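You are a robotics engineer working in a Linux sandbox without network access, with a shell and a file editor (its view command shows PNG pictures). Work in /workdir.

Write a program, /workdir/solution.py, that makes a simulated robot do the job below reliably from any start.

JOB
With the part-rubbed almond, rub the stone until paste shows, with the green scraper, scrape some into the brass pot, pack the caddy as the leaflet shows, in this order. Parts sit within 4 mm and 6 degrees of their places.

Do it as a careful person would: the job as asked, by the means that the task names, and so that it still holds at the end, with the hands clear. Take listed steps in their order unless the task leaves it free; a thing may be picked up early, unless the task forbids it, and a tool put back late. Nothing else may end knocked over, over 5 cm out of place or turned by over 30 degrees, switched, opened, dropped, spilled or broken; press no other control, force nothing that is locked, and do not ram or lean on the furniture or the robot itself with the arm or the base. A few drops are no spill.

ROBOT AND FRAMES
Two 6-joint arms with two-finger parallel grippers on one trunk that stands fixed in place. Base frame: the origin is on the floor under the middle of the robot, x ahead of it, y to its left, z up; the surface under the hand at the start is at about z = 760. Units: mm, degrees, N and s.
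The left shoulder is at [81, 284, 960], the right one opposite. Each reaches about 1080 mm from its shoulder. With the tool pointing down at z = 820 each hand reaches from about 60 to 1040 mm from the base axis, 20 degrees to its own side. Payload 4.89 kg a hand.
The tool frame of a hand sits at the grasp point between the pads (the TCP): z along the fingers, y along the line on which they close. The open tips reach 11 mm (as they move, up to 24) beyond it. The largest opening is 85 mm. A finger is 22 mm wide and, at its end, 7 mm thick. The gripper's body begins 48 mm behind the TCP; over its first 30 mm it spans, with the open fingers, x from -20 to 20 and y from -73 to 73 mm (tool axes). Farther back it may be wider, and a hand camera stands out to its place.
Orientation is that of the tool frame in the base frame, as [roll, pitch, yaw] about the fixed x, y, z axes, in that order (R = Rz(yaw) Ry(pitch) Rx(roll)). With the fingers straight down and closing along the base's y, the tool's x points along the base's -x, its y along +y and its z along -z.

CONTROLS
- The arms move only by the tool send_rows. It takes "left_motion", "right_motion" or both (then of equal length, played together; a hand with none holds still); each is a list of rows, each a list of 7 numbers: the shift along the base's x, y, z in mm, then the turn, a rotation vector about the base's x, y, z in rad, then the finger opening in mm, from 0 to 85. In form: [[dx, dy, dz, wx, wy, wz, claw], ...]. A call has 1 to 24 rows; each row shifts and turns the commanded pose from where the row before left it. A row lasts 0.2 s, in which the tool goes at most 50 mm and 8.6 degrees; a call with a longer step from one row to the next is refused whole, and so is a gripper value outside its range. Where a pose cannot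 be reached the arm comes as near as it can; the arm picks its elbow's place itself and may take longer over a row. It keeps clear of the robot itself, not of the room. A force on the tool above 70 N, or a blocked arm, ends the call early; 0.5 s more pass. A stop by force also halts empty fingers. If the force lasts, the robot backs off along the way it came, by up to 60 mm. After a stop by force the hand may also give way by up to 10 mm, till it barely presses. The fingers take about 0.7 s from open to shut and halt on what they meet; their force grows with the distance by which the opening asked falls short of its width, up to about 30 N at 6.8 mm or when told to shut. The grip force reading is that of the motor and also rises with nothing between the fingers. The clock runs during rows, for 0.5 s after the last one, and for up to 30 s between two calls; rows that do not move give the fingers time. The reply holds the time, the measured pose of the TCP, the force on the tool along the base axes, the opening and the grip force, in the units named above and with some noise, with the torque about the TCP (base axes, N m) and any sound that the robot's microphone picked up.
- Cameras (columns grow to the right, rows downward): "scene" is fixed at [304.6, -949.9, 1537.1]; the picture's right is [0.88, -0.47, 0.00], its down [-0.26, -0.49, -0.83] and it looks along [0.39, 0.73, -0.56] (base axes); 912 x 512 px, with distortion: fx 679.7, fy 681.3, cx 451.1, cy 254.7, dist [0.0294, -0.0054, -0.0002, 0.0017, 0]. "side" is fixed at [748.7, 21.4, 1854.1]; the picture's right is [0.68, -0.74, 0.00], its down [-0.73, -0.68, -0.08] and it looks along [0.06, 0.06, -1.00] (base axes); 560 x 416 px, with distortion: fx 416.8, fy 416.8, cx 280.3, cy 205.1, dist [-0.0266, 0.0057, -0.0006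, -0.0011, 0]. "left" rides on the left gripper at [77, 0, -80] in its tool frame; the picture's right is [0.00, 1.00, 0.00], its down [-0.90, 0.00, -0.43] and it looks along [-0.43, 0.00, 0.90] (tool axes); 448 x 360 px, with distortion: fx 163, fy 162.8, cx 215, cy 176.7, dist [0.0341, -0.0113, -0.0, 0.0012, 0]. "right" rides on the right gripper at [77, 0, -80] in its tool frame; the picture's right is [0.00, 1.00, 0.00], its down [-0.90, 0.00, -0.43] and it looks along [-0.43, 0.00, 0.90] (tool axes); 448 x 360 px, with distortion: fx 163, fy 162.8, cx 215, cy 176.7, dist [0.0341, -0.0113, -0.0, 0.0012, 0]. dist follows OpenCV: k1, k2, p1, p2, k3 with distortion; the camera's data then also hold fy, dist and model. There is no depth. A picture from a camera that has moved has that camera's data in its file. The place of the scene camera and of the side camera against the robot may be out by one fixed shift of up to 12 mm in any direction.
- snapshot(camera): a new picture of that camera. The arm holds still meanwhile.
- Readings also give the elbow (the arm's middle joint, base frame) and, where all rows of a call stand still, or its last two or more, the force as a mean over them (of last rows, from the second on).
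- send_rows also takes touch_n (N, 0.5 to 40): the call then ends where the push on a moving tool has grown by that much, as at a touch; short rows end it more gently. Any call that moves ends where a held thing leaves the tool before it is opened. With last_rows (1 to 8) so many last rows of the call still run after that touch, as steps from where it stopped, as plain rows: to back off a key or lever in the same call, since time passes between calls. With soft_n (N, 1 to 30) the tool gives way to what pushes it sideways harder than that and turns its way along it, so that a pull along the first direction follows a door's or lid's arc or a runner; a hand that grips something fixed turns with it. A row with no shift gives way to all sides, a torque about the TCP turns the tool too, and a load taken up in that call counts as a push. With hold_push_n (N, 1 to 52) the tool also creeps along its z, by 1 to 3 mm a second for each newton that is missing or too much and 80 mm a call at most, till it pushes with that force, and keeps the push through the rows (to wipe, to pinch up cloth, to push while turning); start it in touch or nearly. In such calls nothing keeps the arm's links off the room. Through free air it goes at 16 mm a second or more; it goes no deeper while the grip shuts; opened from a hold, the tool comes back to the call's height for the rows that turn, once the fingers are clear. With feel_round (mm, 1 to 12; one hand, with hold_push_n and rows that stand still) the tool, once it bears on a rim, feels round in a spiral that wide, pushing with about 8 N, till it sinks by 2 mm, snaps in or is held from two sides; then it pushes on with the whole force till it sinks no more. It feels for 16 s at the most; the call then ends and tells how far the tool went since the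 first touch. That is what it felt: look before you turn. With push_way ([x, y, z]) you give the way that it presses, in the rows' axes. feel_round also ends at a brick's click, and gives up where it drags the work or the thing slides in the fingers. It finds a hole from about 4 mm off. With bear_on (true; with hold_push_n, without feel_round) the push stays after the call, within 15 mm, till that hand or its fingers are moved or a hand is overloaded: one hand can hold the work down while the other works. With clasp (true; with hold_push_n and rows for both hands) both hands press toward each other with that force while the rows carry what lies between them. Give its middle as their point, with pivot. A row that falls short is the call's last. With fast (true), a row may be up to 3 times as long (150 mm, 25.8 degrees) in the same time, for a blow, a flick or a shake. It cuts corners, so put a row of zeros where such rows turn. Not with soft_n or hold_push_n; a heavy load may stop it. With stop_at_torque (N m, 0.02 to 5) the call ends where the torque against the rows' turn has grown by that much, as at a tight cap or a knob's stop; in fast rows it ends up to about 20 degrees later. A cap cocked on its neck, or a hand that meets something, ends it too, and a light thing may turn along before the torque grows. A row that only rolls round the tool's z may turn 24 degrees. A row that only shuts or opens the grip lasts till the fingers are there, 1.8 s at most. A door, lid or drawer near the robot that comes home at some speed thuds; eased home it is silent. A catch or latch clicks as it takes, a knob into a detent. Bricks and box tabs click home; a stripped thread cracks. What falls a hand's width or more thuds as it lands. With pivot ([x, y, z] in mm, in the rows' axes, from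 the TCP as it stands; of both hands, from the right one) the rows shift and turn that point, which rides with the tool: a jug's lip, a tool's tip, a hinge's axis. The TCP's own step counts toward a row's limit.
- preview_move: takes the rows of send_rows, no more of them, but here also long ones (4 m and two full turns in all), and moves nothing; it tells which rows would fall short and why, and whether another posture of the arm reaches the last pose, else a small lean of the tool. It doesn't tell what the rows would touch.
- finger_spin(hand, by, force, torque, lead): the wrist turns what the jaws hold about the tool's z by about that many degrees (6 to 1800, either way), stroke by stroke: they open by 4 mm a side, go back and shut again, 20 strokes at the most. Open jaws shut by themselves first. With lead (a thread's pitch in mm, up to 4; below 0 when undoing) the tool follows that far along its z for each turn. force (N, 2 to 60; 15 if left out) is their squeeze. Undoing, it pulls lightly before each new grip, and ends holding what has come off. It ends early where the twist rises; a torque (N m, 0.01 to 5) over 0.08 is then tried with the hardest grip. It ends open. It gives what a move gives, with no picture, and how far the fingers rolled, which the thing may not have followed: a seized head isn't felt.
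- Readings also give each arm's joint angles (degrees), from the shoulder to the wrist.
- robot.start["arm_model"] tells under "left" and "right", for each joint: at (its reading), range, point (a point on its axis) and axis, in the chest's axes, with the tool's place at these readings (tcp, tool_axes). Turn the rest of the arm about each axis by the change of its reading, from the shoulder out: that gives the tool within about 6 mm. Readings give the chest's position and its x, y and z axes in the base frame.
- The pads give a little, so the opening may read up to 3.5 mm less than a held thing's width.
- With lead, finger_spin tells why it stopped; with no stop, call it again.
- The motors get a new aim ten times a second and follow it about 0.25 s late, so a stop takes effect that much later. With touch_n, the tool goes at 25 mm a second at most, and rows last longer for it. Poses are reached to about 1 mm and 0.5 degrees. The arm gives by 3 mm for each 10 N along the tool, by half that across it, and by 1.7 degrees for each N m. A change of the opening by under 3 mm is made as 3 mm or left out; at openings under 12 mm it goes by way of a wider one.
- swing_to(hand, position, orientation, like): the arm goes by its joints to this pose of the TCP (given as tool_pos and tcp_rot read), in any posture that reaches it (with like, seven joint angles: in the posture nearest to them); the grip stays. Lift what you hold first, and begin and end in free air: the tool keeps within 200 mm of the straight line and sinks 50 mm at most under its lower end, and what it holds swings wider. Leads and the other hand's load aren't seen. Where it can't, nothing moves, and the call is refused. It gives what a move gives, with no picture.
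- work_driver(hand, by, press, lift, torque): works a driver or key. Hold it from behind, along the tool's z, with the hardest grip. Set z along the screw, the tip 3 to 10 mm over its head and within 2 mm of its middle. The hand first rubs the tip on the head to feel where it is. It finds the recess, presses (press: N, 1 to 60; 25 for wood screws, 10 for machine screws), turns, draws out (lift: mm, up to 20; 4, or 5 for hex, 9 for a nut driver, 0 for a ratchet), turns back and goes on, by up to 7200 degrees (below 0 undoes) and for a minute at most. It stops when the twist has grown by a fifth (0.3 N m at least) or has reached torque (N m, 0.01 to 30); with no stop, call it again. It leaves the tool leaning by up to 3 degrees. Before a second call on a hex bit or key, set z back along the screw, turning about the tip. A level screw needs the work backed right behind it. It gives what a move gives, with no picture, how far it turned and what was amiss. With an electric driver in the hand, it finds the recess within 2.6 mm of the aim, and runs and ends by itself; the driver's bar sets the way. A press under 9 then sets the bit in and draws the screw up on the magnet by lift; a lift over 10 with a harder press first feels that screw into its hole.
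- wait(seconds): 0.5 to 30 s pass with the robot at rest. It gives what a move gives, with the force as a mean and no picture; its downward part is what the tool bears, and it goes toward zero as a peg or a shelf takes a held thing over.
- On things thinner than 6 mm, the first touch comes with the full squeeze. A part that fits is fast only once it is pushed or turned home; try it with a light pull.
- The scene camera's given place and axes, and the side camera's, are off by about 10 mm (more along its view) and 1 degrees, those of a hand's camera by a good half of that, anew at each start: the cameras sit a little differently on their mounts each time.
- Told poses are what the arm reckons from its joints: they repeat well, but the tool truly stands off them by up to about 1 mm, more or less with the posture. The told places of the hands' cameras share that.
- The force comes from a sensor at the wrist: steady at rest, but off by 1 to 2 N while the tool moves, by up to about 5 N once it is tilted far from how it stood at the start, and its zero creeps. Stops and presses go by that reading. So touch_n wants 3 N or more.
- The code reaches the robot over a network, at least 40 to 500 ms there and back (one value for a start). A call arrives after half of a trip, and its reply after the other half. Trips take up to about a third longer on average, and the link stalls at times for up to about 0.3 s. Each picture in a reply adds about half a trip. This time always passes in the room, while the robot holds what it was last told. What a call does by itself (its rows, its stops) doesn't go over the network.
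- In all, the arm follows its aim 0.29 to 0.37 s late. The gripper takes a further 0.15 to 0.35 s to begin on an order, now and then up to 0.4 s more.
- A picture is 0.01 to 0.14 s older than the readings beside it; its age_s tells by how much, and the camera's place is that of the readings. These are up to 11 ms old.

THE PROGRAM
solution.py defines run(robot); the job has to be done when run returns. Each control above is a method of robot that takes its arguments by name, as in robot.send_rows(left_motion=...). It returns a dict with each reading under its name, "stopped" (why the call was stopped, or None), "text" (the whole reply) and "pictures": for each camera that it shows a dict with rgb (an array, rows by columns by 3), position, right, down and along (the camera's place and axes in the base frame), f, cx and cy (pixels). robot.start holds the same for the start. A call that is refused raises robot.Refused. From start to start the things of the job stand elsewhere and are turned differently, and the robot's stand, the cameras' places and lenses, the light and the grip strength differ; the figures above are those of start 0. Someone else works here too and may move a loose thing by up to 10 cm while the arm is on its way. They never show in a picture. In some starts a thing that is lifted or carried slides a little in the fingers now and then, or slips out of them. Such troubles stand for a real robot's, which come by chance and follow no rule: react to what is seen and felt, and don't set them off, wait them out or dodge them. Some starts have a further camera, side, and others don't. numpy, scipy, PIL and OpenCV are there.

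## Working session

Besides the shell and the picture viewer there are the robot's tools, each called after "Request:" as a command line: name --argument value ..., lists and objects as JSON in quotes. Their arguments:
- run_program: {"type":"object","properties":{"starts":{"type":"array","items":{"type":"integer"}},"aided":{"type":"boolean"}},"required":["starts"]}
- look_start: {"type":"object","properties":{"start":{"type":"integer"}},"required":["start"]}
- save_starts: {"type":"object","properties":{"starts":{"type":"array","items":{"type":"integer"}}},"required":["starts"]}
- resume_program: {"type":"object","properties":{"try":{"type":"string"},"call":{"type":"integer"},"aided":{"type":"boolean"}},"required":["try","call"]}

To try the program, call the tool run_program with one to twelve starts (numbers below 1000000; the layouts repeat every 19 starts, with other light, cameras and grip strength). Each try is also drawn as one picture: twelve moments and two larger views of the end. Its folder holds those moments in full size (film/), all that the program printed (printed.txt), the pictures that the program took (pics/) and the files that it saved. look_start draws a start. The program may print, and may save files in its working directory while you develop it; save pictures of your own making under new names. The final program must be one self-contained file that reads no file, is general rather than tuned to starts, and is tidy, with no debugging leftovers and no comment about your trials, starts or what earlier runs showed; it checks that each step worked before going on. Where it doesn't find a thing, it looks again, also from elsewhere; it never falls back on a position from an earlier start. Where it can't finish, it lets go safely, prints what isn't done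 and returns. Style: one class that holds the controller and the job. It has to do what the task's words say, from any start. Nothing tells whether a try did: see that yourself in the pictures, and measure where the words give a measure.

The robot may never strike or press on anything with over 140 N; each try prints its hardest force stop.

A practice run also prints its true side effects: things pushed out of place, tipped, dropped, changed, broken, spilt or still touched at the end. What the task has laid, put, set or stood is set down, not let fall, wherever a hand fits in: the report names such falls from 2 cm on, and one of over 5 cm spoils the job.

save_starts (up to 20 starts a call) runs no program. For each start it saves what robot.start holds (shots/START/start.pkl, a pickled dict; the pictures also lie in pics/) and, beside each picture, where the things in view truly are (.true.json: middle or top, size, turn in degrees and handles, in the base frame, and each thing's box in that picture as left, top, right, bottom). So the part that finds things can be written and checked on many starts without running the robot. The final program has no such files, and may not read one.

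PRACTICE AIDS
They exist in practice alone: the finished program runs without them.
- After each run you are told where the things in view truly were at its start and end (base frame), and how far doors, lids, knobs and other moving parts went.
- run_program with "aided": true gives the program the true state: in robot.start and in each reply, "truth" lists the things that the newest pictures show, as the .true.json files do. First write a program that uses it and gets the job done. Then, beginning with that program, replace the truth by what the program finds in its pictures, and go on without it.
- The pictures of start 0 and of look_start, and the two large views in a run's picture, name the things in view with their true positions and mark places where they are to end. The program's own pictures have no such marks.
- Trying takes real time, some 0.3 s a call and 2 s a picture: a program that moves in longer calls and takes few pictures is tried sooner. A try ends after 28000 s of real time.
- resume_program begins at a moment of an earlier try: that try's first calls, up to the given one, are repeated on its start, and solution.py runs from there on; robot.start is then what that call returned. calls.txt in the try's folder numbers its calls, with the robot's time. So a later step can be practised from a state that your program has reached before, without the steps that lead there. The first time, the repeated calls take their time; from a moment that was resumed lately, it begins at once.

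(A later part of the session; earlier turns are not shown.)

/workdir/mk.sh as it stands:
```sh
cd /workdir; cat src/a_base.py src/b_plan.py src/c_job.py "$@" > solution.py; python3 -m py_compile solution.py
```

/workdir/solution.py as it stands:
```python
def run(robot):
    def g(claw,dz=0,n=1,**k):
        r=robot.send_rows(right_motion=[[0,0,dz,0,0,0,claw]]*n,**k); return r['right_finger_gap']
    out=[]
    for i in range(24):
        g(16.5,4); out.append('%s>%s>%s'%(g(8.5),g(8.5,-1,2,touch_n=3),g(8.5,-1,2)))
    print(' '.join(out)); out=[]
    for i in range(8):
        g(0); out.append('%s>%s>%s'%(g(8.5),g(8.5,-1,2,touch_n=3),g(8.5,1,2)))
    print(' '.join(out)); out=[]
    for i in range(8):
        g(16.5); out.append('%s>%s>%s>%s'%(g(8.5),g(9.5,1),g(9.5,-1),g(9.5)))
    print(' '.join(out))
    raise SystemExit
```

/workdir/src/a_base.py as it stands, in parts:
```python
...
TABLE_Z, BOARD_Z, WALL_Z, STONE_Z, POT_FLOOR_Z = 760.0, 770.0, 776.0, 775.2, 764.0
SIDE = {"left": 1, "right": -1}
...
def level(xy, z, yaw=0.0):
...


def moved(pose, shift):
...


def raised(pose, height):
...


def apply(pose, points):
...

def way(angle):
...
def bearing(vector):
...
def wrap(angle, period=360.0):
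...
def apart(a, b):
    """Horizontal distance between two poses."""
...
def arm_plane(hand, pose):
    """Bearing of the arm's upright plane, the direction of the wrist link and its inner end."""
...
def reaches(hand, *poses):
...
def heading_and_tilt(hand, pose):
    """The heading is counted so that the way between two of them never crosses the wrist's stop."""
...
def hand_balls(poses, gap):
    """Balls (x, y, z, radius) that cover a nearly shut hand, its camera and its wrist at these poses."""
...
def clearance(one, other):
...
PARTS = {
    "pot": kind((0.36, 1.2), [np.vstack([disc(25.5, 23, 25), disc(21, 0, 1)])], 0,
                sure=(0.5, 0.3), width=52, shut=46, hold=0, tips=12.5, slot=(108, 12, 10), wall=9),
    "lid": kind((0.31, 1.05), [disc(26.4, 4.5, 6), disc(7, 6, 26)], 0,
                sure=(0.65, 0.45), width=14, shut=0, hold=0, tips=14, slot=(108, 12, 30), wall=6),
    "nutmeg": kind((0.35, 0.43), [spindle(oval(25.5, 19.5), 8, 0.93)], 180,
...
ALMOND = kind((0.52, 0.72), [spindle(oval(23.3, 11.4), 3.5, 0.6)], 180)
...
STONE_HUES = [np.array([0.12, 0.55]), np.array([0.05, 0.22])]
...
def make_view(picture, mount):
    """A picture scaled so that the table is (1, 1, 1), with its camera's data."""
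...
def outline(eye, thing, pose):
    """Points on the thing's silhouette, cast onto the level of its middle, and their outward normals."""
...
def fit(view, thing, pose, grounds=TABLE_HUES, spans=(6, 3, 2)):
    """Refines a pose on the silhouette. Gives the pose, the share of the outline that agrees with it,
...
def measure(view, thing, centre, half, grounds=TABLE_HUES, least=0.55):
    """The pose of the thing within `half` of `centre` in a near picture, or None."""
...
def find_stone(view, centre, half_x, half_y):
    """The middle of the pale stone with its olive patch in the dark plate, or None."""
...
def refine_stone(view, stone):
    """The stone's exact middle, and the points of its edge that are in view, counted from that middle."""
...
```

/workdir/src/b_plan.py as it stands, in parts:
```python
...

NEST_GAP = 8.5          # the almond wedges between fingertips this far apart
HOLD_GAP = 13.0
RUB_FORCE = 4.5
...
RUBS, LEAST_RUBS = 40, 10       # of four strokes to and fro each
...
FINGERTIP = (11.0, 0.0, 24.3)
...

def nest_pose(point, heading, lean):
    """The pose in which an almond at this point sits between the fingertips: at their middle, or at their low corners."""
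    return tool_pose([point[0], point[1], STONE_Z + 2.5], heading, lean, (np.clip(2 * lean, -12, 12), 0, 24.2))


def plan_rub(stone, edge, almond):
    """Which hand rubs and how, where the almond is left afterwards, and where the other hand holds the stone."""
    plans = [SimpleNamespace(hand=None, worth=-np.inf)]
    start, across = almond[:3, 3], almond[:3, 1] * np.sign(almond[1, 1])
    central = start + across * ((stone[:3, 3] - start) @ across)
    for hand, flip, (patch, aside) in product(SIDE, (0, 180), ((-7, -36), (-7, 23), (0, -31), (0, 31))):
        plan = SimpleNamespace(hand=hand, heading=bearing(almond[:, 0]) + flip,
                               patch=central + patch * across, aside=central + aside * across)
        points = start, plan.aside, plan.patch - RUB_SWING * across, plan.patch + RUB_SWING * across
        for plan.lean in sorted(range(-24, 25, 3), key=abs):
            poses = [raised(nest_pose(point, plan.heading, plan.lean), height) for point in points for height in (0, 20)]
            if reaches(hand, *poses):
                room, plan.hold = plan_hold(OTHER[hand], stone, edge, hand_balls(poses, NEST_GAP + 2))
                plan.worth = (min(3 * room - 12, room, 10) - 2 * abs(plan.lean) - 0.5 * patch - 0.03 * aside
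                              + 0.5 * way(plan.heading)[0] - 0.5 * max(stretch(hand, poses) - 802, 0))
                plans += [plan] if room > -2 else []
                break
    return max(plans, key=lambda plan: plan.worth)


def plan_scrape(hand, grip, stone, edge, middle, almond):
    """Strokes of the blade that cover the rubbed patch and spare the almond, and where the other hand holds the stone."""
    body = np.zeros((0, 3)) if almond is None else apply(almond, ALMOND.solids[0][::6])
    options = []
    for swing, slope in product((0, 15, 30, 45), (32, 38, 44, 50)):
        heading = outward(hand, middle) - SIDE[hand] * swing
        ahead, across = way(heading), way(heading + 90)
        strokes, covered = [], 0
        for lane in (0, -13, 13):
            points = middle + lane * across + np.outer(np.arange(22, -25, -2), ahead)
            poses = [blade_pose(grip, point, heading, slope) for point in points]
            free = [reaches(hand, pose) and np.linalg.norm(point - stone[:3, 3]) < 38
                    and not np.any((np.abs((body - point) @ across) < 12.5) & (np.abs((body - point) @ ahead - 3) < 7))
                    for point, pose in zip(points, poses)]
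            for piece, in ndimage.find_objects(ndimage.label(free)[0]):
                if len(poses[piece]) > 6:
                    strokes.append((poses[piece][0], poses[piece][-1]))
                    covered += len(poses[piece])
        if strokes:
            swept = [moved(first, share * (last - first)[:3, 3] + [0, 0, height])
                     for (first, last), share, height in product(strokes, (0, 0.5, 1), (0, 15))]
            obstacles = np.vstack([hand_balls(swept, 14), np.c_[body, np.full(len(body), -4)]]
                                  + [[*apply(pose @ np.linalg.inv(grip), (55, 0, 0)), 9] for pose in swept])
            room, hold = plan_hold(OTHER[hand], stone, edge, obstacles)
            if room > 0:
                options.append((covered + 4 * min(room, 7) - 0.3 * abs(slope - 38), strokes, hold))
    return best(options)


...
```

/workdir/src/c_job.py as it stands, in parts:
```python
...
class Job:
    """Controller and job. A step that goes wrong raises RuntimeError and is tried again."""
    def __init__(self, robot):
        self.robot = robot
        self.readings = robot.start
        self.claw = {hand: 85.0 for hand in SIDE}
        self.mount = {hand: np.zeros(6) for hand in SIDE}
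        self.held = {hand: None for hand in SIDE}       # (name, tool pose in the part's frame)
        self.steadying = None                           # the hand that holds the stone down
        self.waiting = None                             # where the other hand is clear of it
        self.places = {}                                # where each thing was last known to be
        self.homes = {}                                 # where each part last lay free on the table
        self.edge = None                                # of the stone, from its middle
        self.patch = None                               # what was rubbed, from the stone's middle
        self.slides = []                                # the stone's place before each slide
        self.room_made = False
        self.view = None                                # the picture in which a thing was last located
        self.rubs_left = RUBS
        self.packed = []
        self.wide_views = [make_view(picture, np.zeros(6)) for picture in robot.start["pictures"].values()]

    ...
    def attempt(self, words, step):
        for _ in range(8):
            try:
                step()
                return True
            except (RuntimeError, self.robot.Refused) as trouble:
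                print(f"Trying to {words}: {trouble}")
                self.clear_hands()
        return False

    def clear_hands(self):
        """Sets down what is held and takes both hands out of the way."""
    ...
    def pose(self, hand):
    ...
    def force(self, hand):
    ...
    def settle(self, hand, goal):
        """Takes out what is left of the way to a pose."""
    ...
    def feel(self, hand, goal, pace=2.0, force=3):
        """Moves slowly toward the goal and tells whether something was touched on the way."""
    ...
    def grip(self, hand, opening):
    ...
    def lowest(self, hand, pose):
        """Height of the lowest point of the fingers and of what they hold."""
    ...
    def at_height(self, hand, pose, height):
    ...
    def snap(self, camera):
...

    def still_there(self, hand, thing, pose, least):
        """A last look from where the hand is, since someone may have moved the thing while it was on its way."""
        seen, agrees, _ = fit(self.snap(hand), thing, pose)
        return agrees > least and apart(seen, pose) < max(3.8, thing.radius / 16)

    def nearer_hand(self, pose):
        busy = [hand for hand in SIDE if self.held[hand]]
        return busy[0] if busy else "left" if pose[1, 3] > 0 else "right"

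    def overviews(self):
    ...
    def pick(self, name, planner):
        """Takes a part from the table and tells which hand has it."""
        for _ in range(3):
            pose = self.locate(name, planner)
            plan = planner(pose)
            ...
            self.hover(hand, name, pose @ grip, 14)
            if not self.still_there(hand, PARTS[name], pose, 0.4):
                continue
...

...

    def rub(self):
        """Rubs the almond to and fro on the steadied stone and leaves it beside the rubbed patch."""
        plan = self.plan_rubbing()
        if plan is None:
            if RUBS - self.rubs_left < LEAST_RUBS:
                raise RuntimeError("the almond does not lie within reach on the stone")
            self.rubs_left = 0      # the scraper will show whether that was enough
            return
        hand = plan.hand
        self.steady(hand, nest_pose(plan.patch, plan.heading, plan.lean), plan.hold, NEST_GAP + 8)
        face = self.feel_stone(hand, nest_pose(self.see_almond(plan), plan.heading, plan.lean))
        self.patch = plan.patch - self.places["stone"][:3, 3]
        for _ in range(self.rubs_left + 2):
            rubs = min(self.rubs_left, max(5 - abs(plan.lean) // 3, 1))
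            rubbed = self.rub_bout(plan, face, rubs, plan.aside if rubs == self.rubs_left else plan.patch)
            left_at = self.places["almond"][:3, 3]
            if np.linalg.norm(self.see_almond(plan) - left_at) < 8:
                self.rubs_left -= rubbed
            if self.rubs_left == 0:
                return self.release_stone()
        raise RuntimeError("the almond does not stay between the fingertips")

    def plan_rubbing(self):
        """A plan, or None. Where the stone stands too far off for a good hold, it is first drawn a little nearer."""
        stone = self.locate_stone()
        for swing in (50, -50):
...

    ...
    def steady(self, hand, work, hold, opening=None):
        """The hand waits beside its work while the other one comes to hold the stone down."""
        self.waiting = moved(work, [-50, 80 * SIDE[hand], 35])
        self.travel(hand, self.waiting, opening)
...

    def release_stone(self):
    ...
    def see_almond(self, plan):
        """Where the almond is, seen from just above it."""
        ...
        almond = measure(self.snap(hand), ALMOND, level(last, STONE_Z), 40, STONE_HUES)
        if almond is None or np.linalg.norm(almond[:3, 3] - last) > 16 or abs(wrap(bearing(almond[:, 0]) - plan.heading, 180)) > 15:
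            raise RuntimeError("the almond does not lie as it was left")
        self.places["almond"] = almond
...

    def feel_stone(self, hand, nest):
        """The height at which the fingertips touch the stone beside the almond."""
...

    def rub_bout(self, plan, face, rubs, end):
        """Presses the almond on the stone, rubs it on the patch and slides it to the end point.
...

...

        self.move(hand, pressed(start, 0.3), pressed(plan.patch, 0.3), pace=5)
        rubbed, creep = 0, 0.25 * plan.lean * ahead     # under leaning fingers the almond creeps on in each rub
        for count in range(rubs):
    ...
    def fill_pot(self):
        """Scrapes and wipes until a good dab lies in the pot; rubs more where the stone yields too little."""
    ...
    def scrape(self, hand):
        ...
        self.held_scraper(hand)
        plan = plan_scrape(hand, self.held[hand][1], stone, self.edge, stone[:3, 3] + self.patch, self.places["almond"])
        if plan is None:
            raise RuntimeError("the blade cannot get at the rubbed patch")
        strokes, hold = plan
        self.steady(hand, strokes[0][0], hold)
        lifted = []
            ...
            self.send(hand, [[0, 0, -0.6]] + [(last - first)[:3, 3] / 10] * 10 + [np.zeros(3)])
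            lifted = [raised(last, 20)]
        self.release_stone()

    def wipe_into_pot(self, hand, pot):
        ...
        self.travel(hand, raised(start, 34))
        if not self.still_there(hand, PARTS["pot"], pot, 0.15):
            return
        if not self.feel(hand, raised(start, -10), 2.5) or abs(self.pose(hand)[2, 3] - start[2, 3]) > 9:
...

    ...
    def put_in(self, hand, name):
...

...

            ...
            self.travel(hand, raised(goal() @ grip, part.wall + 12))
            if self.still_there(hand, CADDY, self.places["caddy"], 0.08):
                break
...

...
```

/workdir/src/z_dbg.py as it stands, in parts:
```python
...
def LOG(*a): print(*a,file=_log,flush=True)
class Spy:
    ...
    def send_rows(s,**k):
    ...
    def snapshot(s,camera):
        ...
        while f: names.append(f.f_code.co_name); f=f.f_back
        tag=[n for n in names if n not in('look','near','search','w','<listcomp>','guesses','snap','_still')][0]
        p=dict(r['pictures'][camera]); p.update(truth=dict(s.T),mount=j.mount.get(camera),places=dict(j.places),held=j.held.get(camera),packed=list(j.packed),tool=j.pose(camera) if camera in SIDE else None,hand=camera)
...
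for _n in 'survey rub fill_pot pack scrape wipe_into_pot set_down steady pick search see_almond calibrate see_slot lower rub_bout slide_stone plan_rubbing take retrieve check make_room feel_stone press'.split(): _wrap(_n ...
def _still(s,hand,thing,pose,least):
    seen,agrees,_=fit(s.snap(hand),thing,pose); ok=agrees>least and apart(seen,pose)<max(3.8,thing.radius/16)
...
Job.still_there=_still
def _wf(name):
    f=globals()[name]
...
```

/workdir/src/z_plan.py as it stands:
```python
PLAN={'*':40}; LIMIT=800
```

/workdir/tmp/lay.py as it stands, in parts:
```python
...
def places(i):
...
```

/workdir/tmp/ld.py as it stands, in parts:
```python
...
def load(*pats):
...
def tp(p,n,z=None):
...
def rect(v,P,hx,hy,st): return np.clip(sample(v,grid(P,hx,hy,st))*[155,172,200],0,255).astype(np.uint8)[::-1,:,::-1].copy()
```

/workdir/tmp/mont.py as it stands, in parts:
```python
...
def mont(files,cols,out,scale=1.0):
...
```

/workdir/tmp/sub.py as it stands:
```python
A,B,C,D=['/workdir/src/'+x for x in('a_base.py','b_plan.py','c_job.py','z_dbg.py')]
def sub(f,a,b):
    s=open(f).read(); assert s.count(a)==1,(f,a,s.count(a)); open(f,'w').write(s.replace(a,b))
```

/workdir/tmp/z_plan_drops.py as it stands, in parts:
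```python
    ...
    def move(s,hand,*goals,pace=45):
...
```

```bash
cd /workdir && sh mk.sh src/z_dbg.py src/z_plan.py && cd tmp && cat mont.py | head -20; cat > t803.py <<'E'
from ld import *
ims=[]
for p,v in load('049_start107/v*see_almond*','049_start101/v*see_almond*'):
    T=tp(p,'almond',STONE_Z); m=measure(v,ALMOND,T,40,STONE_HUES)
    im=rect(v,raised(T,3.5),22,16,0.2)
    for P,c in((T,(0,255,0)),(m,(0,0,255))):
        if P is None: continue
        pts,_=outline(v.pose[:3,3],ALMOND,P); q=apply(np.linalg.inv(T),pts)
        for x,y,_ in q: cv2.circle(im,(int(110+x*5),int(80-y*5)),1,c,-1)
    cv2.putText(im,p['id'][4:],(2,12),0,0.4,(255,255,255)); ims.append(im)
ims=ims[::2]
while len(ims)%5: ims.append(ims[0]*0)
cv2.imwrite('m.png',np.vstack([np.hstack(ims[i:i+5]) for i in range(0,len(ims),5)]))
E
python3 t803.py
```

```text
import cv2,numpy as np,sys
def mont(files,cols,out,scale=1.0):
    ims=[cv2.imread(f) if isinstance(f,str) else f for f in files]
    ims=[cv2.resize(i,None,fx=scale,fy=scale,interpolation=cv2.INTER_CUBIC if scale>1 else cv2.INTER_AREA) for i in ims]
    h=max(i.shape[0] for i in ims); w=max(i.shape[1] for i in ims)
    rows=(len(ims)+cols-1)//cols
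    M=np.zeros((h*rows,w*cols,3),np.uint8)
    for k,i in enumerate(ims):
        M[k//cols*h:k//cols*h+i.shape[0],k%cols*w:k%cols*w+i.shape[1]]=i
    cv2.imwrite(out,M)
if __name__=='__main__':
    mont(sys.argv[4:],int(sys.argv[2]),sys.argv[1],float(sys.argv[3]))
```

View /workdir/tmp/m.png

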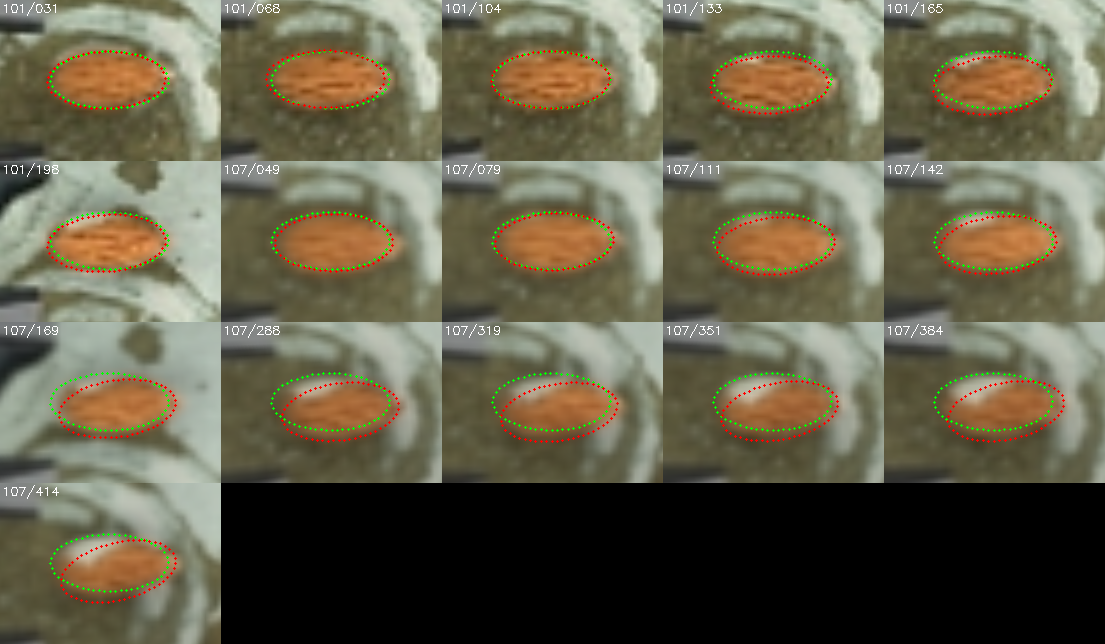

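```bash
cd /workdir && sed -n 327,347p runs/048_start103/calls.txt | tr '\n' ';'; cat > src/z_plan.py <<'E'
def again(job,spy):
    job.rubs_left=0; job.patch=np.array([0,-5,0.])
    import builtins
    ps=plan_scrape
    def w(*a):
        r=ps(*a); LOG('hold',r[1][:3,3],heading_and_tilt('left',r[1]),apply(r[1],FINGERTIP),a[2][:3,3]); return r
    globals()['plan_scrape']=w
    job.fill_pot()
PLAN={'*':again}; LIMIT=800
E
sh mk.sh src/z_dbg.py src/z_plan.py
```

```text
327 804.6 s snapshot;328 808.6 s send_rows;329 808.8 s snapshot;330 814.2 s send_rows;331 814.4 s snapshot;332 816.3 s send_rows;333 817.3 s send_rows;334 818.4 s send_rows;335 818.6 s snapshot;336 820.7 s send_rows;337 822.3 s send_rows;338 823.7 s send_rows;339 829.1 s send_rows;340 829.2 s snapshot;341 833.0 s send_rows;342 837.4 s send_rows;343 838.6 s send_rows;344 840.1 s send_rows;345 841.3 s send_rows;346 845.3 s send_rows;347 850.7 s send_rows;
```

Request:
resume_program --try "048_start103" --call 345 --aided true

```text
start 103: the program crashed; ended at 986 s after 66 calls; force stops 0; side effects: none; picture: runs/051_start103/film.png
truly, at the start (base frame, mm): part-rubbed almond middle [933.0, -2.0, 779.0], turned 143.0 degrees; rubbing stone middle [937.0, 12.0, 769.0], turned -95.0 degrees; green scraper middle [657.0, 200.0, 767.0], turned 0.0 degrees; brass pot middle [809.0, -135.0, 773.0], turned -100.0 degrees; teak caddy middle [676.0, -18.0, 769.0], turned -84.0 degrees; face-pack spatula middle [683.0, -356.0, 764.0], turned -155.0 degrees; sandalwood stick middle [701.0, 253.0, 768.0], turned 10.0 degrees; turmeric root middle [731.0, 310.0, 767.0], turned -33.0 degrees; nutmeg middle [716.0, 366.0, 769.0], turned 0.0 degrees; pot lid middle [685.0,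 -228.0, 773.0], turned -97.0 degrees; almond middle [829.0, 337.0, 764.0], turned 29.0 degrees; almond middle [856.0, 253.0, 768.0], turned 104.0 degrees; almond middle [875.0, 265.0, 768.0], turned 79.0 degrees; wide steel bowl middle [872.0, 250.0, 776.0], turned -91.0 degrees; almond middle [820.0, 190.0, 764.0], turned -51.0 degrees; almond middle [871.0, 236.0, 768.0], turned -71.0 degrees
truly, at the end (base frame, mm): part-rubbed almond middle [803.0, -17.0, 779.0], turned 108.0 degrees; rubbing stone middle [840.0, -15.0, 769.0], turned -96.0 degrees; green scraper middle [807.0, -48.0, 787.0], turned -145.0 degrees; brass pot middle [809.0, -135.0, 773.0], turned -100.0 degrees; teak caddy middle [676.0, -18.0, 769.0], turned -84.0 degrees; face-pack spatula middle [683.0, -356.0, 764.0], turned -155.0 degrees; sandalwood stick middle [701.0, 253.0, 768.0], turned 10.0 degrees; turmeric root middle [731.0, 310.0, 767.0], turned -33.0 degrees; nutmeg middle [716.0, 366.0, 769.0], turned 0.0 degrees; pot lid middle [685.0, -228.0, 773.0], turned -97.0 degrees; fluted steel plate middle [849.0, -3.0, 771.0], turned -96.0 degrees; almond middle [820.0, 190.0, 764.0], turned -51.0 degrees
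truly, parts that move: right table drawer slides from 0 (shut) to 300 (open) mm: 0 at the start, 0 to 0 on the way, 0 at the end; left table drawer slides from 0 (shut) to 300 (open) mm: 0 at the start, 0 to 0 on the way, 0 at the end
Traceback (most recent call last):
  File "solution.py", line 1400, in run
    if callable(mode): job.survey(); return mode(job,spy)
                                            ~~~~^^^^^^^^^
  File "solution.py", line 1421, in again
    job.fill_pot()
    ~~~~~~~~~~~~^^
  File "solution.py", line 1367, in w
    try: r=f(s,*a,**k)
           ~^^^^^^^^^^
  File "solution.py", line 1218, in fill_pot
    hand = self.pick("scraper", plan_scraper_grip)
  File "solution.py", line 1367, in w
    try: r=f(s,*a,**k)
           ~^^^^^^^^^^
  File "solution.py", line 975, in pick
    pose = self.locate(name, planner)
  File "solution.py", line 953, in locate
    return self.search(name, lambda view: spot(view, part, WORK_AREA, 340, 660, 2.5), near)
           ~~~~~~~~~~~^^^^^^^^^^^^^^^^^^^^^^^^^^^^^^^^^^^^^^^^^^^^^^^^^^^^^^^^^^^^^^^^^^^^^
  File "solution.py", line 1367, in w
    try: r=f(s,*a,**k)
           ~^^^^^^^^^^
  File "solution.py", line 874, in search
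    raise RuntimeError(f"the {name} is not to be seen")
RuntimeError: the scraper is not to be seen
```

Request:
resume_program --try "048_start103" --call 327 --aided true

```text
start 103: the program ran to its end; ended at 1031 s after 96 calls; force stops 0; side effects: none; picture: runs/052_start103/film.png
truly, at the start (base frame, mm): part-rubbed almond middle [933.0, -2.0, 779.0], turned 143.0 degrees; rubbing stone middle [937.0, 12.0, 769.0], turned -95.0 degrees; green scraper middle [657.0, 200.0, 767.0], turned 0.0 degrees; brass pot middle [809.0, -135.0, 773.0], turned -100.0 degrees; teak caddy middle [676.0, -18.0, 769.0], turned -84.0 degrees; face-pack spatula middle [683.0, -356.0, 764.0], turned -155.0 degrees; sandalwood stick middle [701.0, 253.0, 768.0], turned 10.0 degrees; turmeric root middle [731.0, 310.0, 767.0], turned -33.0 degrees; nutmeg middle [716.0, 366.0, 769.0], turned 0.0 degrees; pot lid middle [685.0, -228.0, 773.0], turned -97.0 degrees; almond middle [829.0, 337.0, 764.0], turned 29.0 degrees; almond middle [856.0, 253.0, 768.0], turned 104.0 degrees; almond middle [875.0, 265.0, 768.0], turned 79.0 degrees; wide steel bowl middle [872.0, 250.0, 776.0], turned -91.0 degrees; almond middle [820.0, 190.0, 764.0], turned -51.0 degrees; almond middle [871.0, 236.0, 768.0], turned -71.0 degrees
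truly, at the end (base frame, mm): part-rubbed almond middle [803.0, -17.0, 779.0], turned 109.0 degrees; rubbing stone middle [840.0, -16.0, 769.0], turned -96.0 degrees; green scraper middle [719.0, 171.0, 767.0], turned 1.0 degrees; brass pot middle [809.0, -135.0, 773.0], turned -100.0 degrees; teak caddy middle [676.0, -18.0, 769.0], turned -84.0 degrees; face-pack spatula middle [683.0, -356.0, 764.0], turned -155.0 degrees; sandalwood stick middle [701.0, 253.0, 768.0], turned 10.0 degrees; turmeric root middle [731.0, 310.0, 767.0], turned -33.0 degrees; nutmeg middle [716.0, 366.0, 769.0], turned 0.0 degrees; pot lid middle [685.0, -228.0, 773.0], turned -97.0 degrees; almond middle [820.0, 190.0, 764.0], turned -51.0 degrees; almond middle [856.0, 253.0, 768.0], turned 104.0 degrees; almond middle [871.0, 236.0, 768.0], turned -71.0 degrees; wide steel bowl middle [872.0, 250.0, 776.0], turned -91.0 degrees; almond middle [875.0, 265.0, 768.0], turned 79.0 degrees; almond middle [892.0, 248.0, 768.0], turned -86.0 degrees
truly, parts that move: right table drawer slides from 0 (shut) to 300 (open) mm: 0 at the start, 0 to 0 on the way, 0 at the end; left table drawer slides from 0 (shut) to 300 (open) mm: 0 at the start, 0 to 0 on the way, 0 at the end
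```

```bash
cd /workdir && tail -18 runs/052_start103/log.txt | cut -c1-200; ls runs/052_start103/film
```

```text
     80 [812.1, -135.8, 835.0] [-1.1, -0.4, 4.2] 14.0 25.8 touch
     81 [812.3, -135.7, 834.1] [-2.1, -0.1, 3.3] 14.0 25.8 
     82 [812.3, -136.3, 834.7] [-1.3, 0.0, 2.3] 14.0 25.8 
     83 [812.9, -137.4, 839.5] [-0.7, -0.6, 2.3] 14.0 25.7 
     84 [811.0, -134.8, 877.4] [-1.3, 0.4, 2.2] 14.0 26.3 
  found 86 pot off [-0.4  0.6] yaw -100.0 foot 0.0 tilt 0 
   paste_in_pot 20.56004690782767
[86 t1010] set_down ['right']
  in hand scraper off [1.6 0.1] yaw 0.3 foot -11.1 tilt 8
     89 [710.4, 170.5, 811.0] [0.6, 0.5, 0.6] 14.0 25.9 
     90 [709.4, 171.7, 810.7] [0.7, 0.4, -0.2] 14.0 26.2 
     91 [709.5, 171.5, 797.8] [0.1, 0.6, 0.6] 14.0 25.6 touch
  high 11.8
  in hand scraper off [1.2 0.1] yaw 0.4 foot -11.9 tilt 9
     92 [709.8, 171.6, 799.7] [1.0, 0.6, 0.1] 14.0 26.1 
     93 [709.7, 170.5, 799.8] [1.5, 1.2, -0.4] 14.0 25.6 
     94 [710.5, 170.4, 789.2] [1.2, 0.8, 6.9] 14.0 26.1 
  high 3.2
00_0s.png
01_46s.png
02_93s.png
03_142s.png
04_183s.png
05_263s.png
06_327s.png
07_457s.png
08_566s.png
09_781s.png
10_917s.png
11_1031s.png
```

```bash
cd /workdir && grep -A14 "^hold" runs/052_start103/log.txt | cut -c1-160; grep -B1 "^hold" runs/052_start103/log.txt | head -1; cd tmp; cat > t804.py <<'E'
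from ld import *
import json
from PIL import Image
def raw(d,n,mount):
    f=glob.glob(f'/workdir/runs/{d}/pics/{n:03d}_*.json')[0]; p=json.load(open(f)); p['rgb']=np.array(Image.open(f[:-4]+'png').convert('RGB'))
    return p
P=[p for p,v in load('052_start103/v*locate_stone*')][-1]
ims=[]
for n in (329,357,387,415):
    p=raw('048_start103',n,None)
    if n==329: print({k:v for k,v in p.items() if k!='rgb'})
    try: v=make_view(p,P['mount'])
    except Exception as e: print(e); break
    s=find_stone(v,level((840,-15),STONE_Z),200,200); s,edge=refine_stone(v,s); al=measure(v,ALMOND,s,50,STONE_HUES)
    im=rect(v,s,110,110,0.7)
    for x,y in edge: cv2.circle(im,(int(157+x/.7),int(157-y/.7)),1,(0,0,255),-1)
    for patch in ((-5,-3),(0,0),(-8,0)):
        st,h=plan_scrape('right',P['held'][1],s,edge,s[:3,3]+[*patch,0],al); q=apply(h,FINGERTIP)-s[:3,3]
        print(n,s[:2,3],None if al is None else al[:2,3],q,heading_and_tilt('left',h)[0]); cv2.circle(im,(int(157+q[0]/.7),int(157-q[1]/.7)),4,(0,255,255),-1)
    ims.append(im)
mont(ims,4,'m.png')
E
python3 t804.py
```

```text
hold [783.6   4.5 800.3] (np.float64(-30.000000000000036), array([-0.4, -0.7, -0. ])) [791.4   0.  775.2] [836.5 -16.4 775.2]
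[40 t884] steady ['right']
     41 [845.4, -70.9, 869.1] [-0.5, -0.7, 2.0] 14.0 25.9 
     42 [783.4, 4.2, 812.3] [-0.6, -0.4, -2.9] 12.4 0.0 
     43 [783.3, 4.6, 800.1] [-1.1, -0.7, -1.8] 12.4 0.1 touch
     44 [783.2, 4.5, 799.8] [-3.3, 0.5, 7.4] 12.4 0.1 
     45 [895.4, 8.8, 844.9] [-0.8, -0.7, 2.2] 14.0 25.9 
     46 [895.1, 8.7, 832.9] [-1.0, 0.0, 2.0] 14.0 26.0 touch
     47 [858.0, -10.7, 832.7] [0.3, 1.0, 4.0] 14.0 25.9 
     48 [901.5, -2.2, 845.5] [-1.7, -0.5, 2.1] 14.0 26.0 
     49 [900.6, -2.2, 832.7] [-1.0, 0.1, 2.0] 14.0 25.6 touch
     50 [860.2, -23.7, 832.5] [-0.4, 0.7, 3.2] 14.0 26.0 
     51 [889.4, 20.7, 845.0] [-1.3, -0.3, 2.0] 14.0 25.3 
     52 [889.1, 20.5, 832.9] [-1.0, 0.7, 2.4] 14.0 26.0 touch
     53 [853.5, 2.8, 832.4] [0.8, 1.2, 4.2] 14.0 25.6 
  found 40 stone off [3.5 1.4] yaw -96.0 foot -12.2 tilt 0 almond off [ 1.3 -1.6] yaw -6.1 foot -0.2 tilt 0
{'position': [816.1, -98.8, 925.1], 'right': [0.045, 0.999, 0.003], 'down': [0.9048, -0.0419, 0.4239], 'along': [0.4235, -0.0164, -0.9057], 'f': 163.0, 'cx': 215.0, 'cy': 176.7, 'fy': 162.8, 'dist': [0.0341, -0.0113, -0.0, 0.0012, 0], 'model': 'radial', 'age_s': 0.103}
329 [836.6 -16. ] [802.2 -18.5] [-45.1  16.4   0. ] -30.00000000000002
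329 [836.6 -16. ] [802.2 -18.5] [-45.1  16.4   0. ] -30.00000000000002
329 [836.6 -16. ] [802.2 -18.5] [-16.4  45.1   0. ] -90.00000000000001
357 [836.7 -16.2] [802.1 -18.6] [-45.1  16.4   0. ] -30.000000000000025
357 [836.7 -16.2] [802.1 -18.6] [-45.1  16.4   0. ] -30.000000000000025
357 [836.7 -16.2] [802.1 -18.6] [-16.4  45.1   0. ] -90.00000000000001
387 [836.4 -15.9] [802.1 -18.6] [-45.1  16.4   0. ] -30.00000000000004
387 [836.4 -15.9] [802.1 -18.6] [-45.1  16.4   0. ] -30.00000000000004
387 [836.4 -15.9] [802.1 -18.6] [-16.4  45.1   0. ] -90.00000000000001
415 [836.4 -15.9] [802.  -18.7] [-45.1  16.4   0. ] -30.00000000000004
415 [836.4 -15.9] [802.  -18.7] [-45.1  16.4   0. ] -30.00000000000004
415 [836.4 -15.9] [802.  -18.7] [-16.4  45.1   0. ] -90.00000000000001
```

```bash
cd /workdir && awk '{d=$2-p; p=$2; if (NR>=366 && NR<=373) printf "%s:%.1f%s ", $1,d,substr($4,1,2)}' runs/052_start103/calls.txt; echo; awk '{d=$2-p; p=$2; if (NR>=312 && NR<=400) printf "%s:%.1f%s ", $1,d,substr($4,2,1)}' runs/048_start103/calls.txt; ls runs/048_start103/film
```

```text
366:5.4se 367:0.1sn 368:3.0se 369:4.4se 370:1.9se 371:2.0se 372:1.8se 373:2.4se 
312:0.1n 313:3.8e 314:4.4e 315:1.3e 316:1.4e 317:1.2e 318:4.0e 319:5.4e 320:1.0e 321:3.5e 322:1.4e 323:1.6e 324:1.4e 325:5.4e 326:4.2e 327:0.1n 328:4.0e 329:0.2n 330:5.4e 331:0.2n 332:1.9e 333:1.0e 334:1.1e 335:0.2n 336:2.1e 337:1.6e 338:1.4e 339:5.4e 340:0.1n 341:3.8e 342:4.4e 343:1.2e 344:1.5e 345:1.2e 346:4.0e 347:5.4e 348:1.0e 349:3.3e 350:1.4e 351:1.6e 352:1.4e 353:5.4e 354:5.2e 355:0.1n 356:4.9e 357:0.1n 358:5.5e 359:0.2n 360:1.9e 361:1.0e 362:0.1n 363:2.3e 364:1.6e 365:1.4e 366:5.4e 367:0.1n 368:3.9e 369:4.6e 370:1.2e 371:1.4e 372:1.2e 373:4.0e 374:5.4e 375:1.0e 376:1.0e 377:2.7e 378:2.0e 379:1.4e 380:1.6e 381:1.4e 382:5.4e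 383:4.2e 384:0.1n 385:4.0e 386:0.1n 387:5.5e 388:0.2n 389:1.9e 390:0.1n 391:2.3e 392:1.6e 393:1.4e 394:5.4e 395:0.1n 396:3.8e 397:4.4e 398:1.3e 399:1.4e 400:1.2e 00_0s.png
01_46s.png
02_93s.png
03_142s.png
04_209s.png
05_293s.png
06_366s.png
07_509s.png
08_700s.png
09_916s.png
10_1022s.png
11_1186s.png
```

```bash
cd /workdir/tmp; cat > t805.py <<'E'
from ld import *
P=[p for p,v in load('052_start103/v*locate_stone*')][-1]; v=make_view(P,P['mount'])
s=find_stone(v,level((840,-15),STONE_Z),200,200); s,edge=refine_stone(v,s); al=measure(v,ALMOND,s,50,STONE_HUES)
g=P['held'][1]
for patch in ((0,0),(8,10),(10,12),(5,15),(12,5),(0,10)):
    st,h=plan_scrape('right',g,s,edge,s[:3,3]+[*patch,0],al); q=apply(h,FINGERTIP)-s[:3,3]
    w=moved(st[0][0],[-50,-80,35]); sc=apply(w@np.linalg.inv(g),[(x,0,5) for x in range(-60,61,10)])
    print(patch,q,'%.0f %.0f'%(heading_and_tilt('left',h)[0],heading_and_tilt('right',w)[0]),'%.0f %.0f'%(clearance(hand_balls([raised(h,12)],13),hand_balls([w],14)),clearance(hand_balls([raised(h,12)],13),np.c_[sc,np.full(13,8)])), np.linalg.norm(arm_plane('left',h)[2]))
E
python3 t805.py; python3 mont.py m.png 2 1 ../runs/048_start103/film/08* ../runs/048_start103/film/10*
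```

```text
(0, 0) [-45.1  16.4   0. ] -30 27 34 61 584.0350525676887
(8, 10) [-47.3   8.3   0. ] -20 43 15 40 590.6700807594246
(10, 12) [-41.6  24.    0. ] -30 28 35 58 583.2767514773932
(5, 15) [-48.   0.   0.] -10 58 -6 21 604.0381047210839
(12, 5) [-45.1  16.4   0. ] -20 72 28 34 588.0925310072507
(0, 10) [-48.   0.   0.] -10 58 -5 21 604.0381047210839
```

```bash
cd /workdir && cat > solution.py <<'E'
def run(robot):
    def g(*claws,**k):
        r=robot.send_rows(right_motion=[[0,0,0,0,0,0,c] for c in claws],**k); return r['right_finger_gap']
    for seq in ((0,9.2),(5,9.2),(17,13,9.2),(13,9.2),(17,11,9.2),(17,7.4,9.2),(25,9.2)):
        print(seq,' '.join('>'.join(str(x) for x in [g(c) for c in seq][-2:]) for i in range(10)))
    print([ (g(17),g(15,13,11,9.2,9.2,9.2))[1] for i in range(10)])
    raise SystemExit
E
```

```text
(no output)
```

Request:
run_program --starts '[109]' --aided true

```text
start 109: the program ran to its end; ended at 268 s after 190 calls; force stops 0; side effects: none; picture: runs/053_start109/film.png
truly, at the start (base frame, mm): part-rubbed almond middle [924.0, -33.0, 779.0], turned 116.0 degrees; rubbing stone middle [934.0, -22.0, 769.0], turned -122.0 degrees; green scraper middle [645.0, 119.0, 767.0], turned 168.0 degrees; brass pot middle [808.0, -229.0, 773.0], turned -96.0 degrees; teak caddy middle [675.0, -73.0, 769.0], turned -89.0 degrees; face-pack spatula middle [703.0, -404.0, 764.0], turned 4.0 degrees; sandalwood stick middle [652.0, 184.0, 768.0], turned 178.0 degrees; turmeric root middle [688.0, 270.0, 767.0], turned 11.0 degrees; nutmeg middle [720.0, 310.0, 769.0], turned 12.0 degrees; pot lid middle [703.0, -315.0, 773.0], turned -95.0 degrees; small steel bowl middle [872.0, -322.0, 775.0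], turned -88.0 degrees; teaspoon middle [886.0, -452.0, 767.0], turned -2.0 degrees; almond middle [811.0, 292.0, 764.0], turned 32.0 degrees; lid middle [933.0, -536.0, 800.0], turned -88.0 degrees; almond middle [810.0, 145.0, 764.0], turned -48.0 degrees; almond middle [843.0, 210.0, 768.0], turned 107.0 degrees
truly, at the end (base frame, mm): part-rubbed almond middle [924.0, -33.0, 779.0], turned 116.0 degrees; rubbing stone middle [934.0, -22.0, 769.0], turned -122.0 degrees; green scraper middle [645.0, 119.0, 767.0], turned 168.0 degrees; brass pot middle [808.0, -229.0, 773.0], turned -96.0 degrees; teak caddy middle [675.0, -73.0, 769.0], turned -89.0 degrees; face-pack spatula middle [703.0, -404.0, 764.0], turned 4.0 degrees; sandalwood stick middle [652.0, 184.0, 768.0], turned 178.0 degrees; turmeric root middle [688.0, 270.0, 767.0], turned 11.0 degrees; nutmeg middle [720.0, 310.0, 769.0], turned 12.0 degrees; pot lid middle [703.0, -315.0, 773.0], turned -95.0 degrees; small steel bowl middle [872.0, -322.0, 775.0], turned -88.0 degrees; teaspoon middle [886.0, -452.0, 767.0], turned -2.0 degrees; almond middle [811.0, 292.0, 764.0], turned 32.0 degrees; lid middle [933.0, -536.0, 800.0], turned -88.0 degrees; almond middle [810.0, 145.0, 764.0], turned -48.0 degrees; almond middle [843.0, 210.0, 768.0], turned 107.0 degrees
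(0, 9.2) 0.0>10.1 0.0>10.1 0.0>10.1 0.0>10.1 0.0>10.1 0.0>10.1 0.0>10.1 0.0>10.1 0.0>10.1 0.0>10.1
(5, 9.2) 4.7>10.1 4.3>9.0 5.5>9.4 5.1>8.6 5.1>8.6 4.7>9.8 5.1>9.0 5.9>10.1 3.9>8.6 5.1>8.2
(17, 13, 9.2) 13.3>8.6 13.7>9.4 13.3>10.1 13.3>10.1 12.9>10.1 12.9>10.1 12.9>10.1 12.9>10.1 12.9>10.1 12.9>10.1
(13, 9.2) 12.9>10.1 12.9>10.1 12.9>10.1 12.9>10.1 12.9>10.1 12.9>10.1 12.9>10.1 12.9>10.1 12.9>10.1 12.9>10.1
(17, 11, 9.2) 10.9>9.4 11.3>8.6 10.5>9.8 10.9>9.8 10.5>9.4 11.3>9.0 10.9>8.2 11.3>8.6 11.7>9.4 11.3>9.0
(17, 7.4, 9.2) 7.4>7.4 7.0>7.0 6.6>9.8 7.4>7.4 7.0>15.2 7.4>7.4 7.0>8.6 7.0>15.2 6.2>9.4 6.2>9.0
(25, 9.2) 25.0>10.1 25.0>10.1 25.0>10.1 25.0>10.1 25.0>10.1 25.0>10.1 25.0>10.1 25.0>10.1 25.0>10.1 25.0>10.1
[10.1, 8.6, 9.0, 10.1, 9.0, 9.8, 9.8, 10.1, 10.1, 9.8]
```

```bash
cd /workdir/tmp && cat > e803.py <<'E'
from sub import *
sub(B,"NEST_GAP = 8.5          # the almond wedges between fingertips this far apart","NEST_GAP = 9.3          # the almond wedges between fingertips this far apart")
sub(B,"hand_balls(poses, NEST_GAP + 2))","hand_balls(poses, NEST_GAP + 1))")
sub(B,'''def nest_pose(point''','''def waiting_pose(hand, work, hold):
    """A pose beside the hand's work that leaves the other hand room to come down on the stone."""
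    holder = hand_balls([raised(hold, height) for height in (0, 30, 60)], HOLD_GAP)
    poses = [moved(work, 95 * way(SIDE[hand] * angle) + [0, 0, 35]) for angle in (120, 100, 80)]
    return max(poses, key=lambda pose: (reaches(hand, pose), min(clearance(holder, hand_balls([pose], 17)), 30)))


def nest_pose(point''')
sub(C,"moved(work, [-50, 80 * SIDE[hand], 35])","waiting_pose(hand, work, hold)")
# ranked scrape plans
sub(B,'''def plan_scrape(hand, grip, stone, edge, middle, almond):
    """Strokes of the blade that cover the rubbed patch and spare the almond, and where the other hand holds the stone."""
''','''def plan_scrape(hand, grip, stone, edge, middle, almond, swings):
    """Strokes of the blade that cover the rubbed patch and spare the almond, and where the other hand holds the stone.
    Their direction is one of the swings, which comes first in the answer."""
''')
sub(B,"product((0, 15, 30, 45), (32, 38, 44, 50))","product(swings, (32, 38, 44, 50))")
sub(B,"abs(slope - 38), strokes, hold))","abs(slope - 38), swing, strokes, hold))")
sub(C,'''        plan = plan_scrape(hand, self.held[hand][1], stone, self.edge, stone[:3, 3] + self.patch, self.places["almond"])
        if plan is None:
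            raise RuntimeError("the blade cannot get at the rubbed patch")
        strokes, hold = plan
''','''        plan = plan_scrape(hand, self.held[hand][1], stone, self.edge, stone[:3, 3] + self.patch, self.places["almond"],
                           [swing for swing in (0, 15, 30, 45) if swing not in self.failed_swings])
        if plan is None:
            self.failed_swings = []
            raise RuntimeError("the blade cannot get at the rubbed patch")
        swing, strokes, hold = plan
        self.failed_swings.append(swing)
''')
sub(C,'''            lifted = [raised(last, 20)]
''','''            lifted = [raised(last, 20)]
        self.failed_swings.pop()
''')
sub(C,'''        self.room_made = False
''','''        self.room_made = False
        self.failed_swings = []                         # directions in which scraping broke off
        self.setbacks = 0                               # in the step at hand
''')
sub(C,"        for _ in range(8):\n            try:\n                step()","        for self.setbacks in range(10):\n            try:\n                step()")
s=open(C).read()
a=s.index('    def rub(self):'); b=s.index('    def plan_rubbing')
s=s[:a]+'''    def rub(self):
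        """Rubs the almond to and fro on the steadied stone and leaves it beside the rubbed patch."""
        plan = self.plan_rubbing()
        if self.rubs_left <= RUBS - LEAST_RUBS and (plan is None or self.setbacks > 6):
            self.rubs_left = 0      # the scraper will show whether that was enough
            return
        if plan is None:
            raise RuntimeError("the almond does not lie within reach on the stone")
        hand = plan.hand
        self.steady(hand, nest_pose(plan.patch, plan.heading, plan.lean), plan.hold, NEST_GAP + 8)
        face = self.feel_stone(hand, nest_pose(self.see_almond(plan), plan.heading, plan.lean))
        self.patch = plan.patch - self.places["stone"][:3, 3]
        bout, idle = max(4 - abs(plan.lean) // 3, 1), 0
        while self.rubs_left:
            rubs = min(self.rubs_left, bout)
            rubbed = self.rub_bout(plan, face, rubs, plan.aside if rubs == self.rubs_left else plan.patch)
            drift = np.linalg.norm(self.places["almond"][:3, 3] - self.see_almond(plan))
            if rubbed and drift < 8:
                self.rubs_left -= rubbed
            elif (idle := idle + 1) == 3:
                raise RuntimeError("the almond does not stay between the fingertips")
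            bout = min(2 * bout, 14) if rubbed == rubs and drift < 3 else (bout + 1) // 2
        self.release_stone()

'''+s[b:]
a=s.index('    def rub_bout('); b=s.index('        rubbed, creep = 0')
s=s[:a]+'''    def nest_almond(self, hand, nest, face):
        """Narrows the fingertips over the almond's flanks. They must not stop wider than asked,
        or they go on to squeeze at the first touch and snap off it."""
        self.claw[hand] = NEST_GAP + 8
        self.move(hand, raised(nest, 12), pace=12)
        self.settle(hand, raised(nest, 12))
        free = self.force(hand)
        self.feel(hand, self.at_height(hand, self.pose(hand), face + 4.8), 3)
        for gap in NEST_GAP + np.array([0, -0.3, 0.3, -0.6, 0.15, -0.15, 0.45, -0.45]):
            self.grip(hand, gap)
            if self.readings[hand + "_finger_gap"] < gap:
                return free
            self.grip(hand, gap + 7)
        self.grip(hand, NEST_GAP)
        return free

    def rub_bout(self, plan, face, rubs, end):
        """Presses the almond on the stone, rubs it on the patch and slides it to the end point.
        Tells in how many of the rubs it was felt to bear the push."""
        hand, start = plan.hand, self.places["almond"][:3, 3]
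        nest, ahead, across = nest_pose(start, plan.heading, plan.lean), way(plan.heading), way(plan.heading + 90)
        free = self.nest_almond(hand, nest, face)

        def pressed(point, gain):
            """The pose abreast of a point at the height that gives the rubbing force, the fingertips off the stone."""
            deeper = gain * np.clip(RUB_FORCE - (self.force(hand) - free)[2], -3, 4)
            return self.at_height(hand, moved(nest, across * ((point - start) @ across)),
                                  max(self.lowest(hand, self.pose(hand)) - deeper, face + 1.2))

        for _ in range(4):
            if (self.force(hand) - free)[2] < 1.5:
                self.move(hand, pressed(start, 0.3))
        if self.lowest(hand, self.pose(hand)) > face + 5.3:
            raise RuntimeError("the fingertips stand on top of the almond")
        self.move(hand, pressed(start, 0.25), pressed(plan.patch, 0.25), pace=5)
'''+s[b:]
s=s.replace('''        if almond is None or np.linalg.norm(almond[:3, 3] - last) > 16 or abs(wrap(bearing(almond[:, 0]) - plan.heading, 180)) > 15:
''','''        if (almond is None or np.linalg.norm(almond[:3, 3] - last) > 16
                or abs(wrap(bearing(almond[:, 0]) - plan.heading, 180)) > 20):
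''')
s=s.replace('''            self.rubs_left = RUBS
            raise''','''            self.rubs_left = RUBS // 2
            raise''')
open(C,'w').write(s)
sub(C,'''        """A last look from where the hand is, since someone may have moved the thing while it was on its way."""
        seen, agrees, _ = fit(self.snap(hand), thing, pose)
        return agrees > least and apart(seen, pose) < max(3.8, thing.radius / 16)
''','''        """A last look from where the hand is, since someone may have moved the thing while it was on its way.
        A thing that was doubted, and then found at the same place again, is not doubted twice."""
        seen, agrees, _ = fit(self.snap(hand), thing, pose)
        there = (agrees > least and apart(seen, pose) < max(3.8, thing.radius / 16)
                 or self.doubted is not None and apart(self.doubted, pose) < 2.5)
        self.doubted = None if there else pose
        return there
''')
sub(C,'''        self.setbacks = 0 ''','''        self.doubted = None                             # the pose that the last look did not bear out
        self.setbacks = 0 ''')
sub(C,'''        if not self.still_there(hand, PARTS["pot"], pot, 0.15):
''','''        if not self.still_there(hand, PARTS["pot"], pot, 0.15, 7):
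''')
sub(C,"def still_there(self, hand, thing, pose, least):","def still_there(self, hand, thing, pose, least, within):")
sub(C,"< max(3.8, thing.radius / 16)\n                 or","< within\n                 or")
sub(C,"PARTS[name], pose, 0.4):","PARTS[name], pose, 0.4, 3.8):")
sub(C,'self.places["caddy"], 0.08):','self.places["caddy"], 0.08, 10):')
s=open(D).read(); a=s.index('def _still('); b=s.index('def _wf(')
s=s[:a]+'''_st=Job.still_there
def _still(s,hand,thing,*a):
    ok=_st(s,hand,thing,*a)
    if not ok: LOG('   still False',[n for n in PARTS if PARTS[n] is thing] or 'caddy')
    return ok
Job.still_there=_still
'''+s[b:]
s=s.replace("'snap','_still')","'snap','_still','still_there')")
open(D,'w').write(s)
E
python3 e803.py && cd .. && cat > src/z_plan.py <<'E'
def rubonly(job,spy):
    job.attempt('rub',job.rub); job.clear_hands(); raise SystemExit
PLAN={'*':rubonly}; LIMIT=800
E
sed -i 's/    if callable(mode): job.survey(); return/    if callable(mode): job.attempt("survey",job.survey); return/' src/z_dbg.py; sh mk.sh src/z_dbg.py src/z_plan.py
```

```text
(no output)
```

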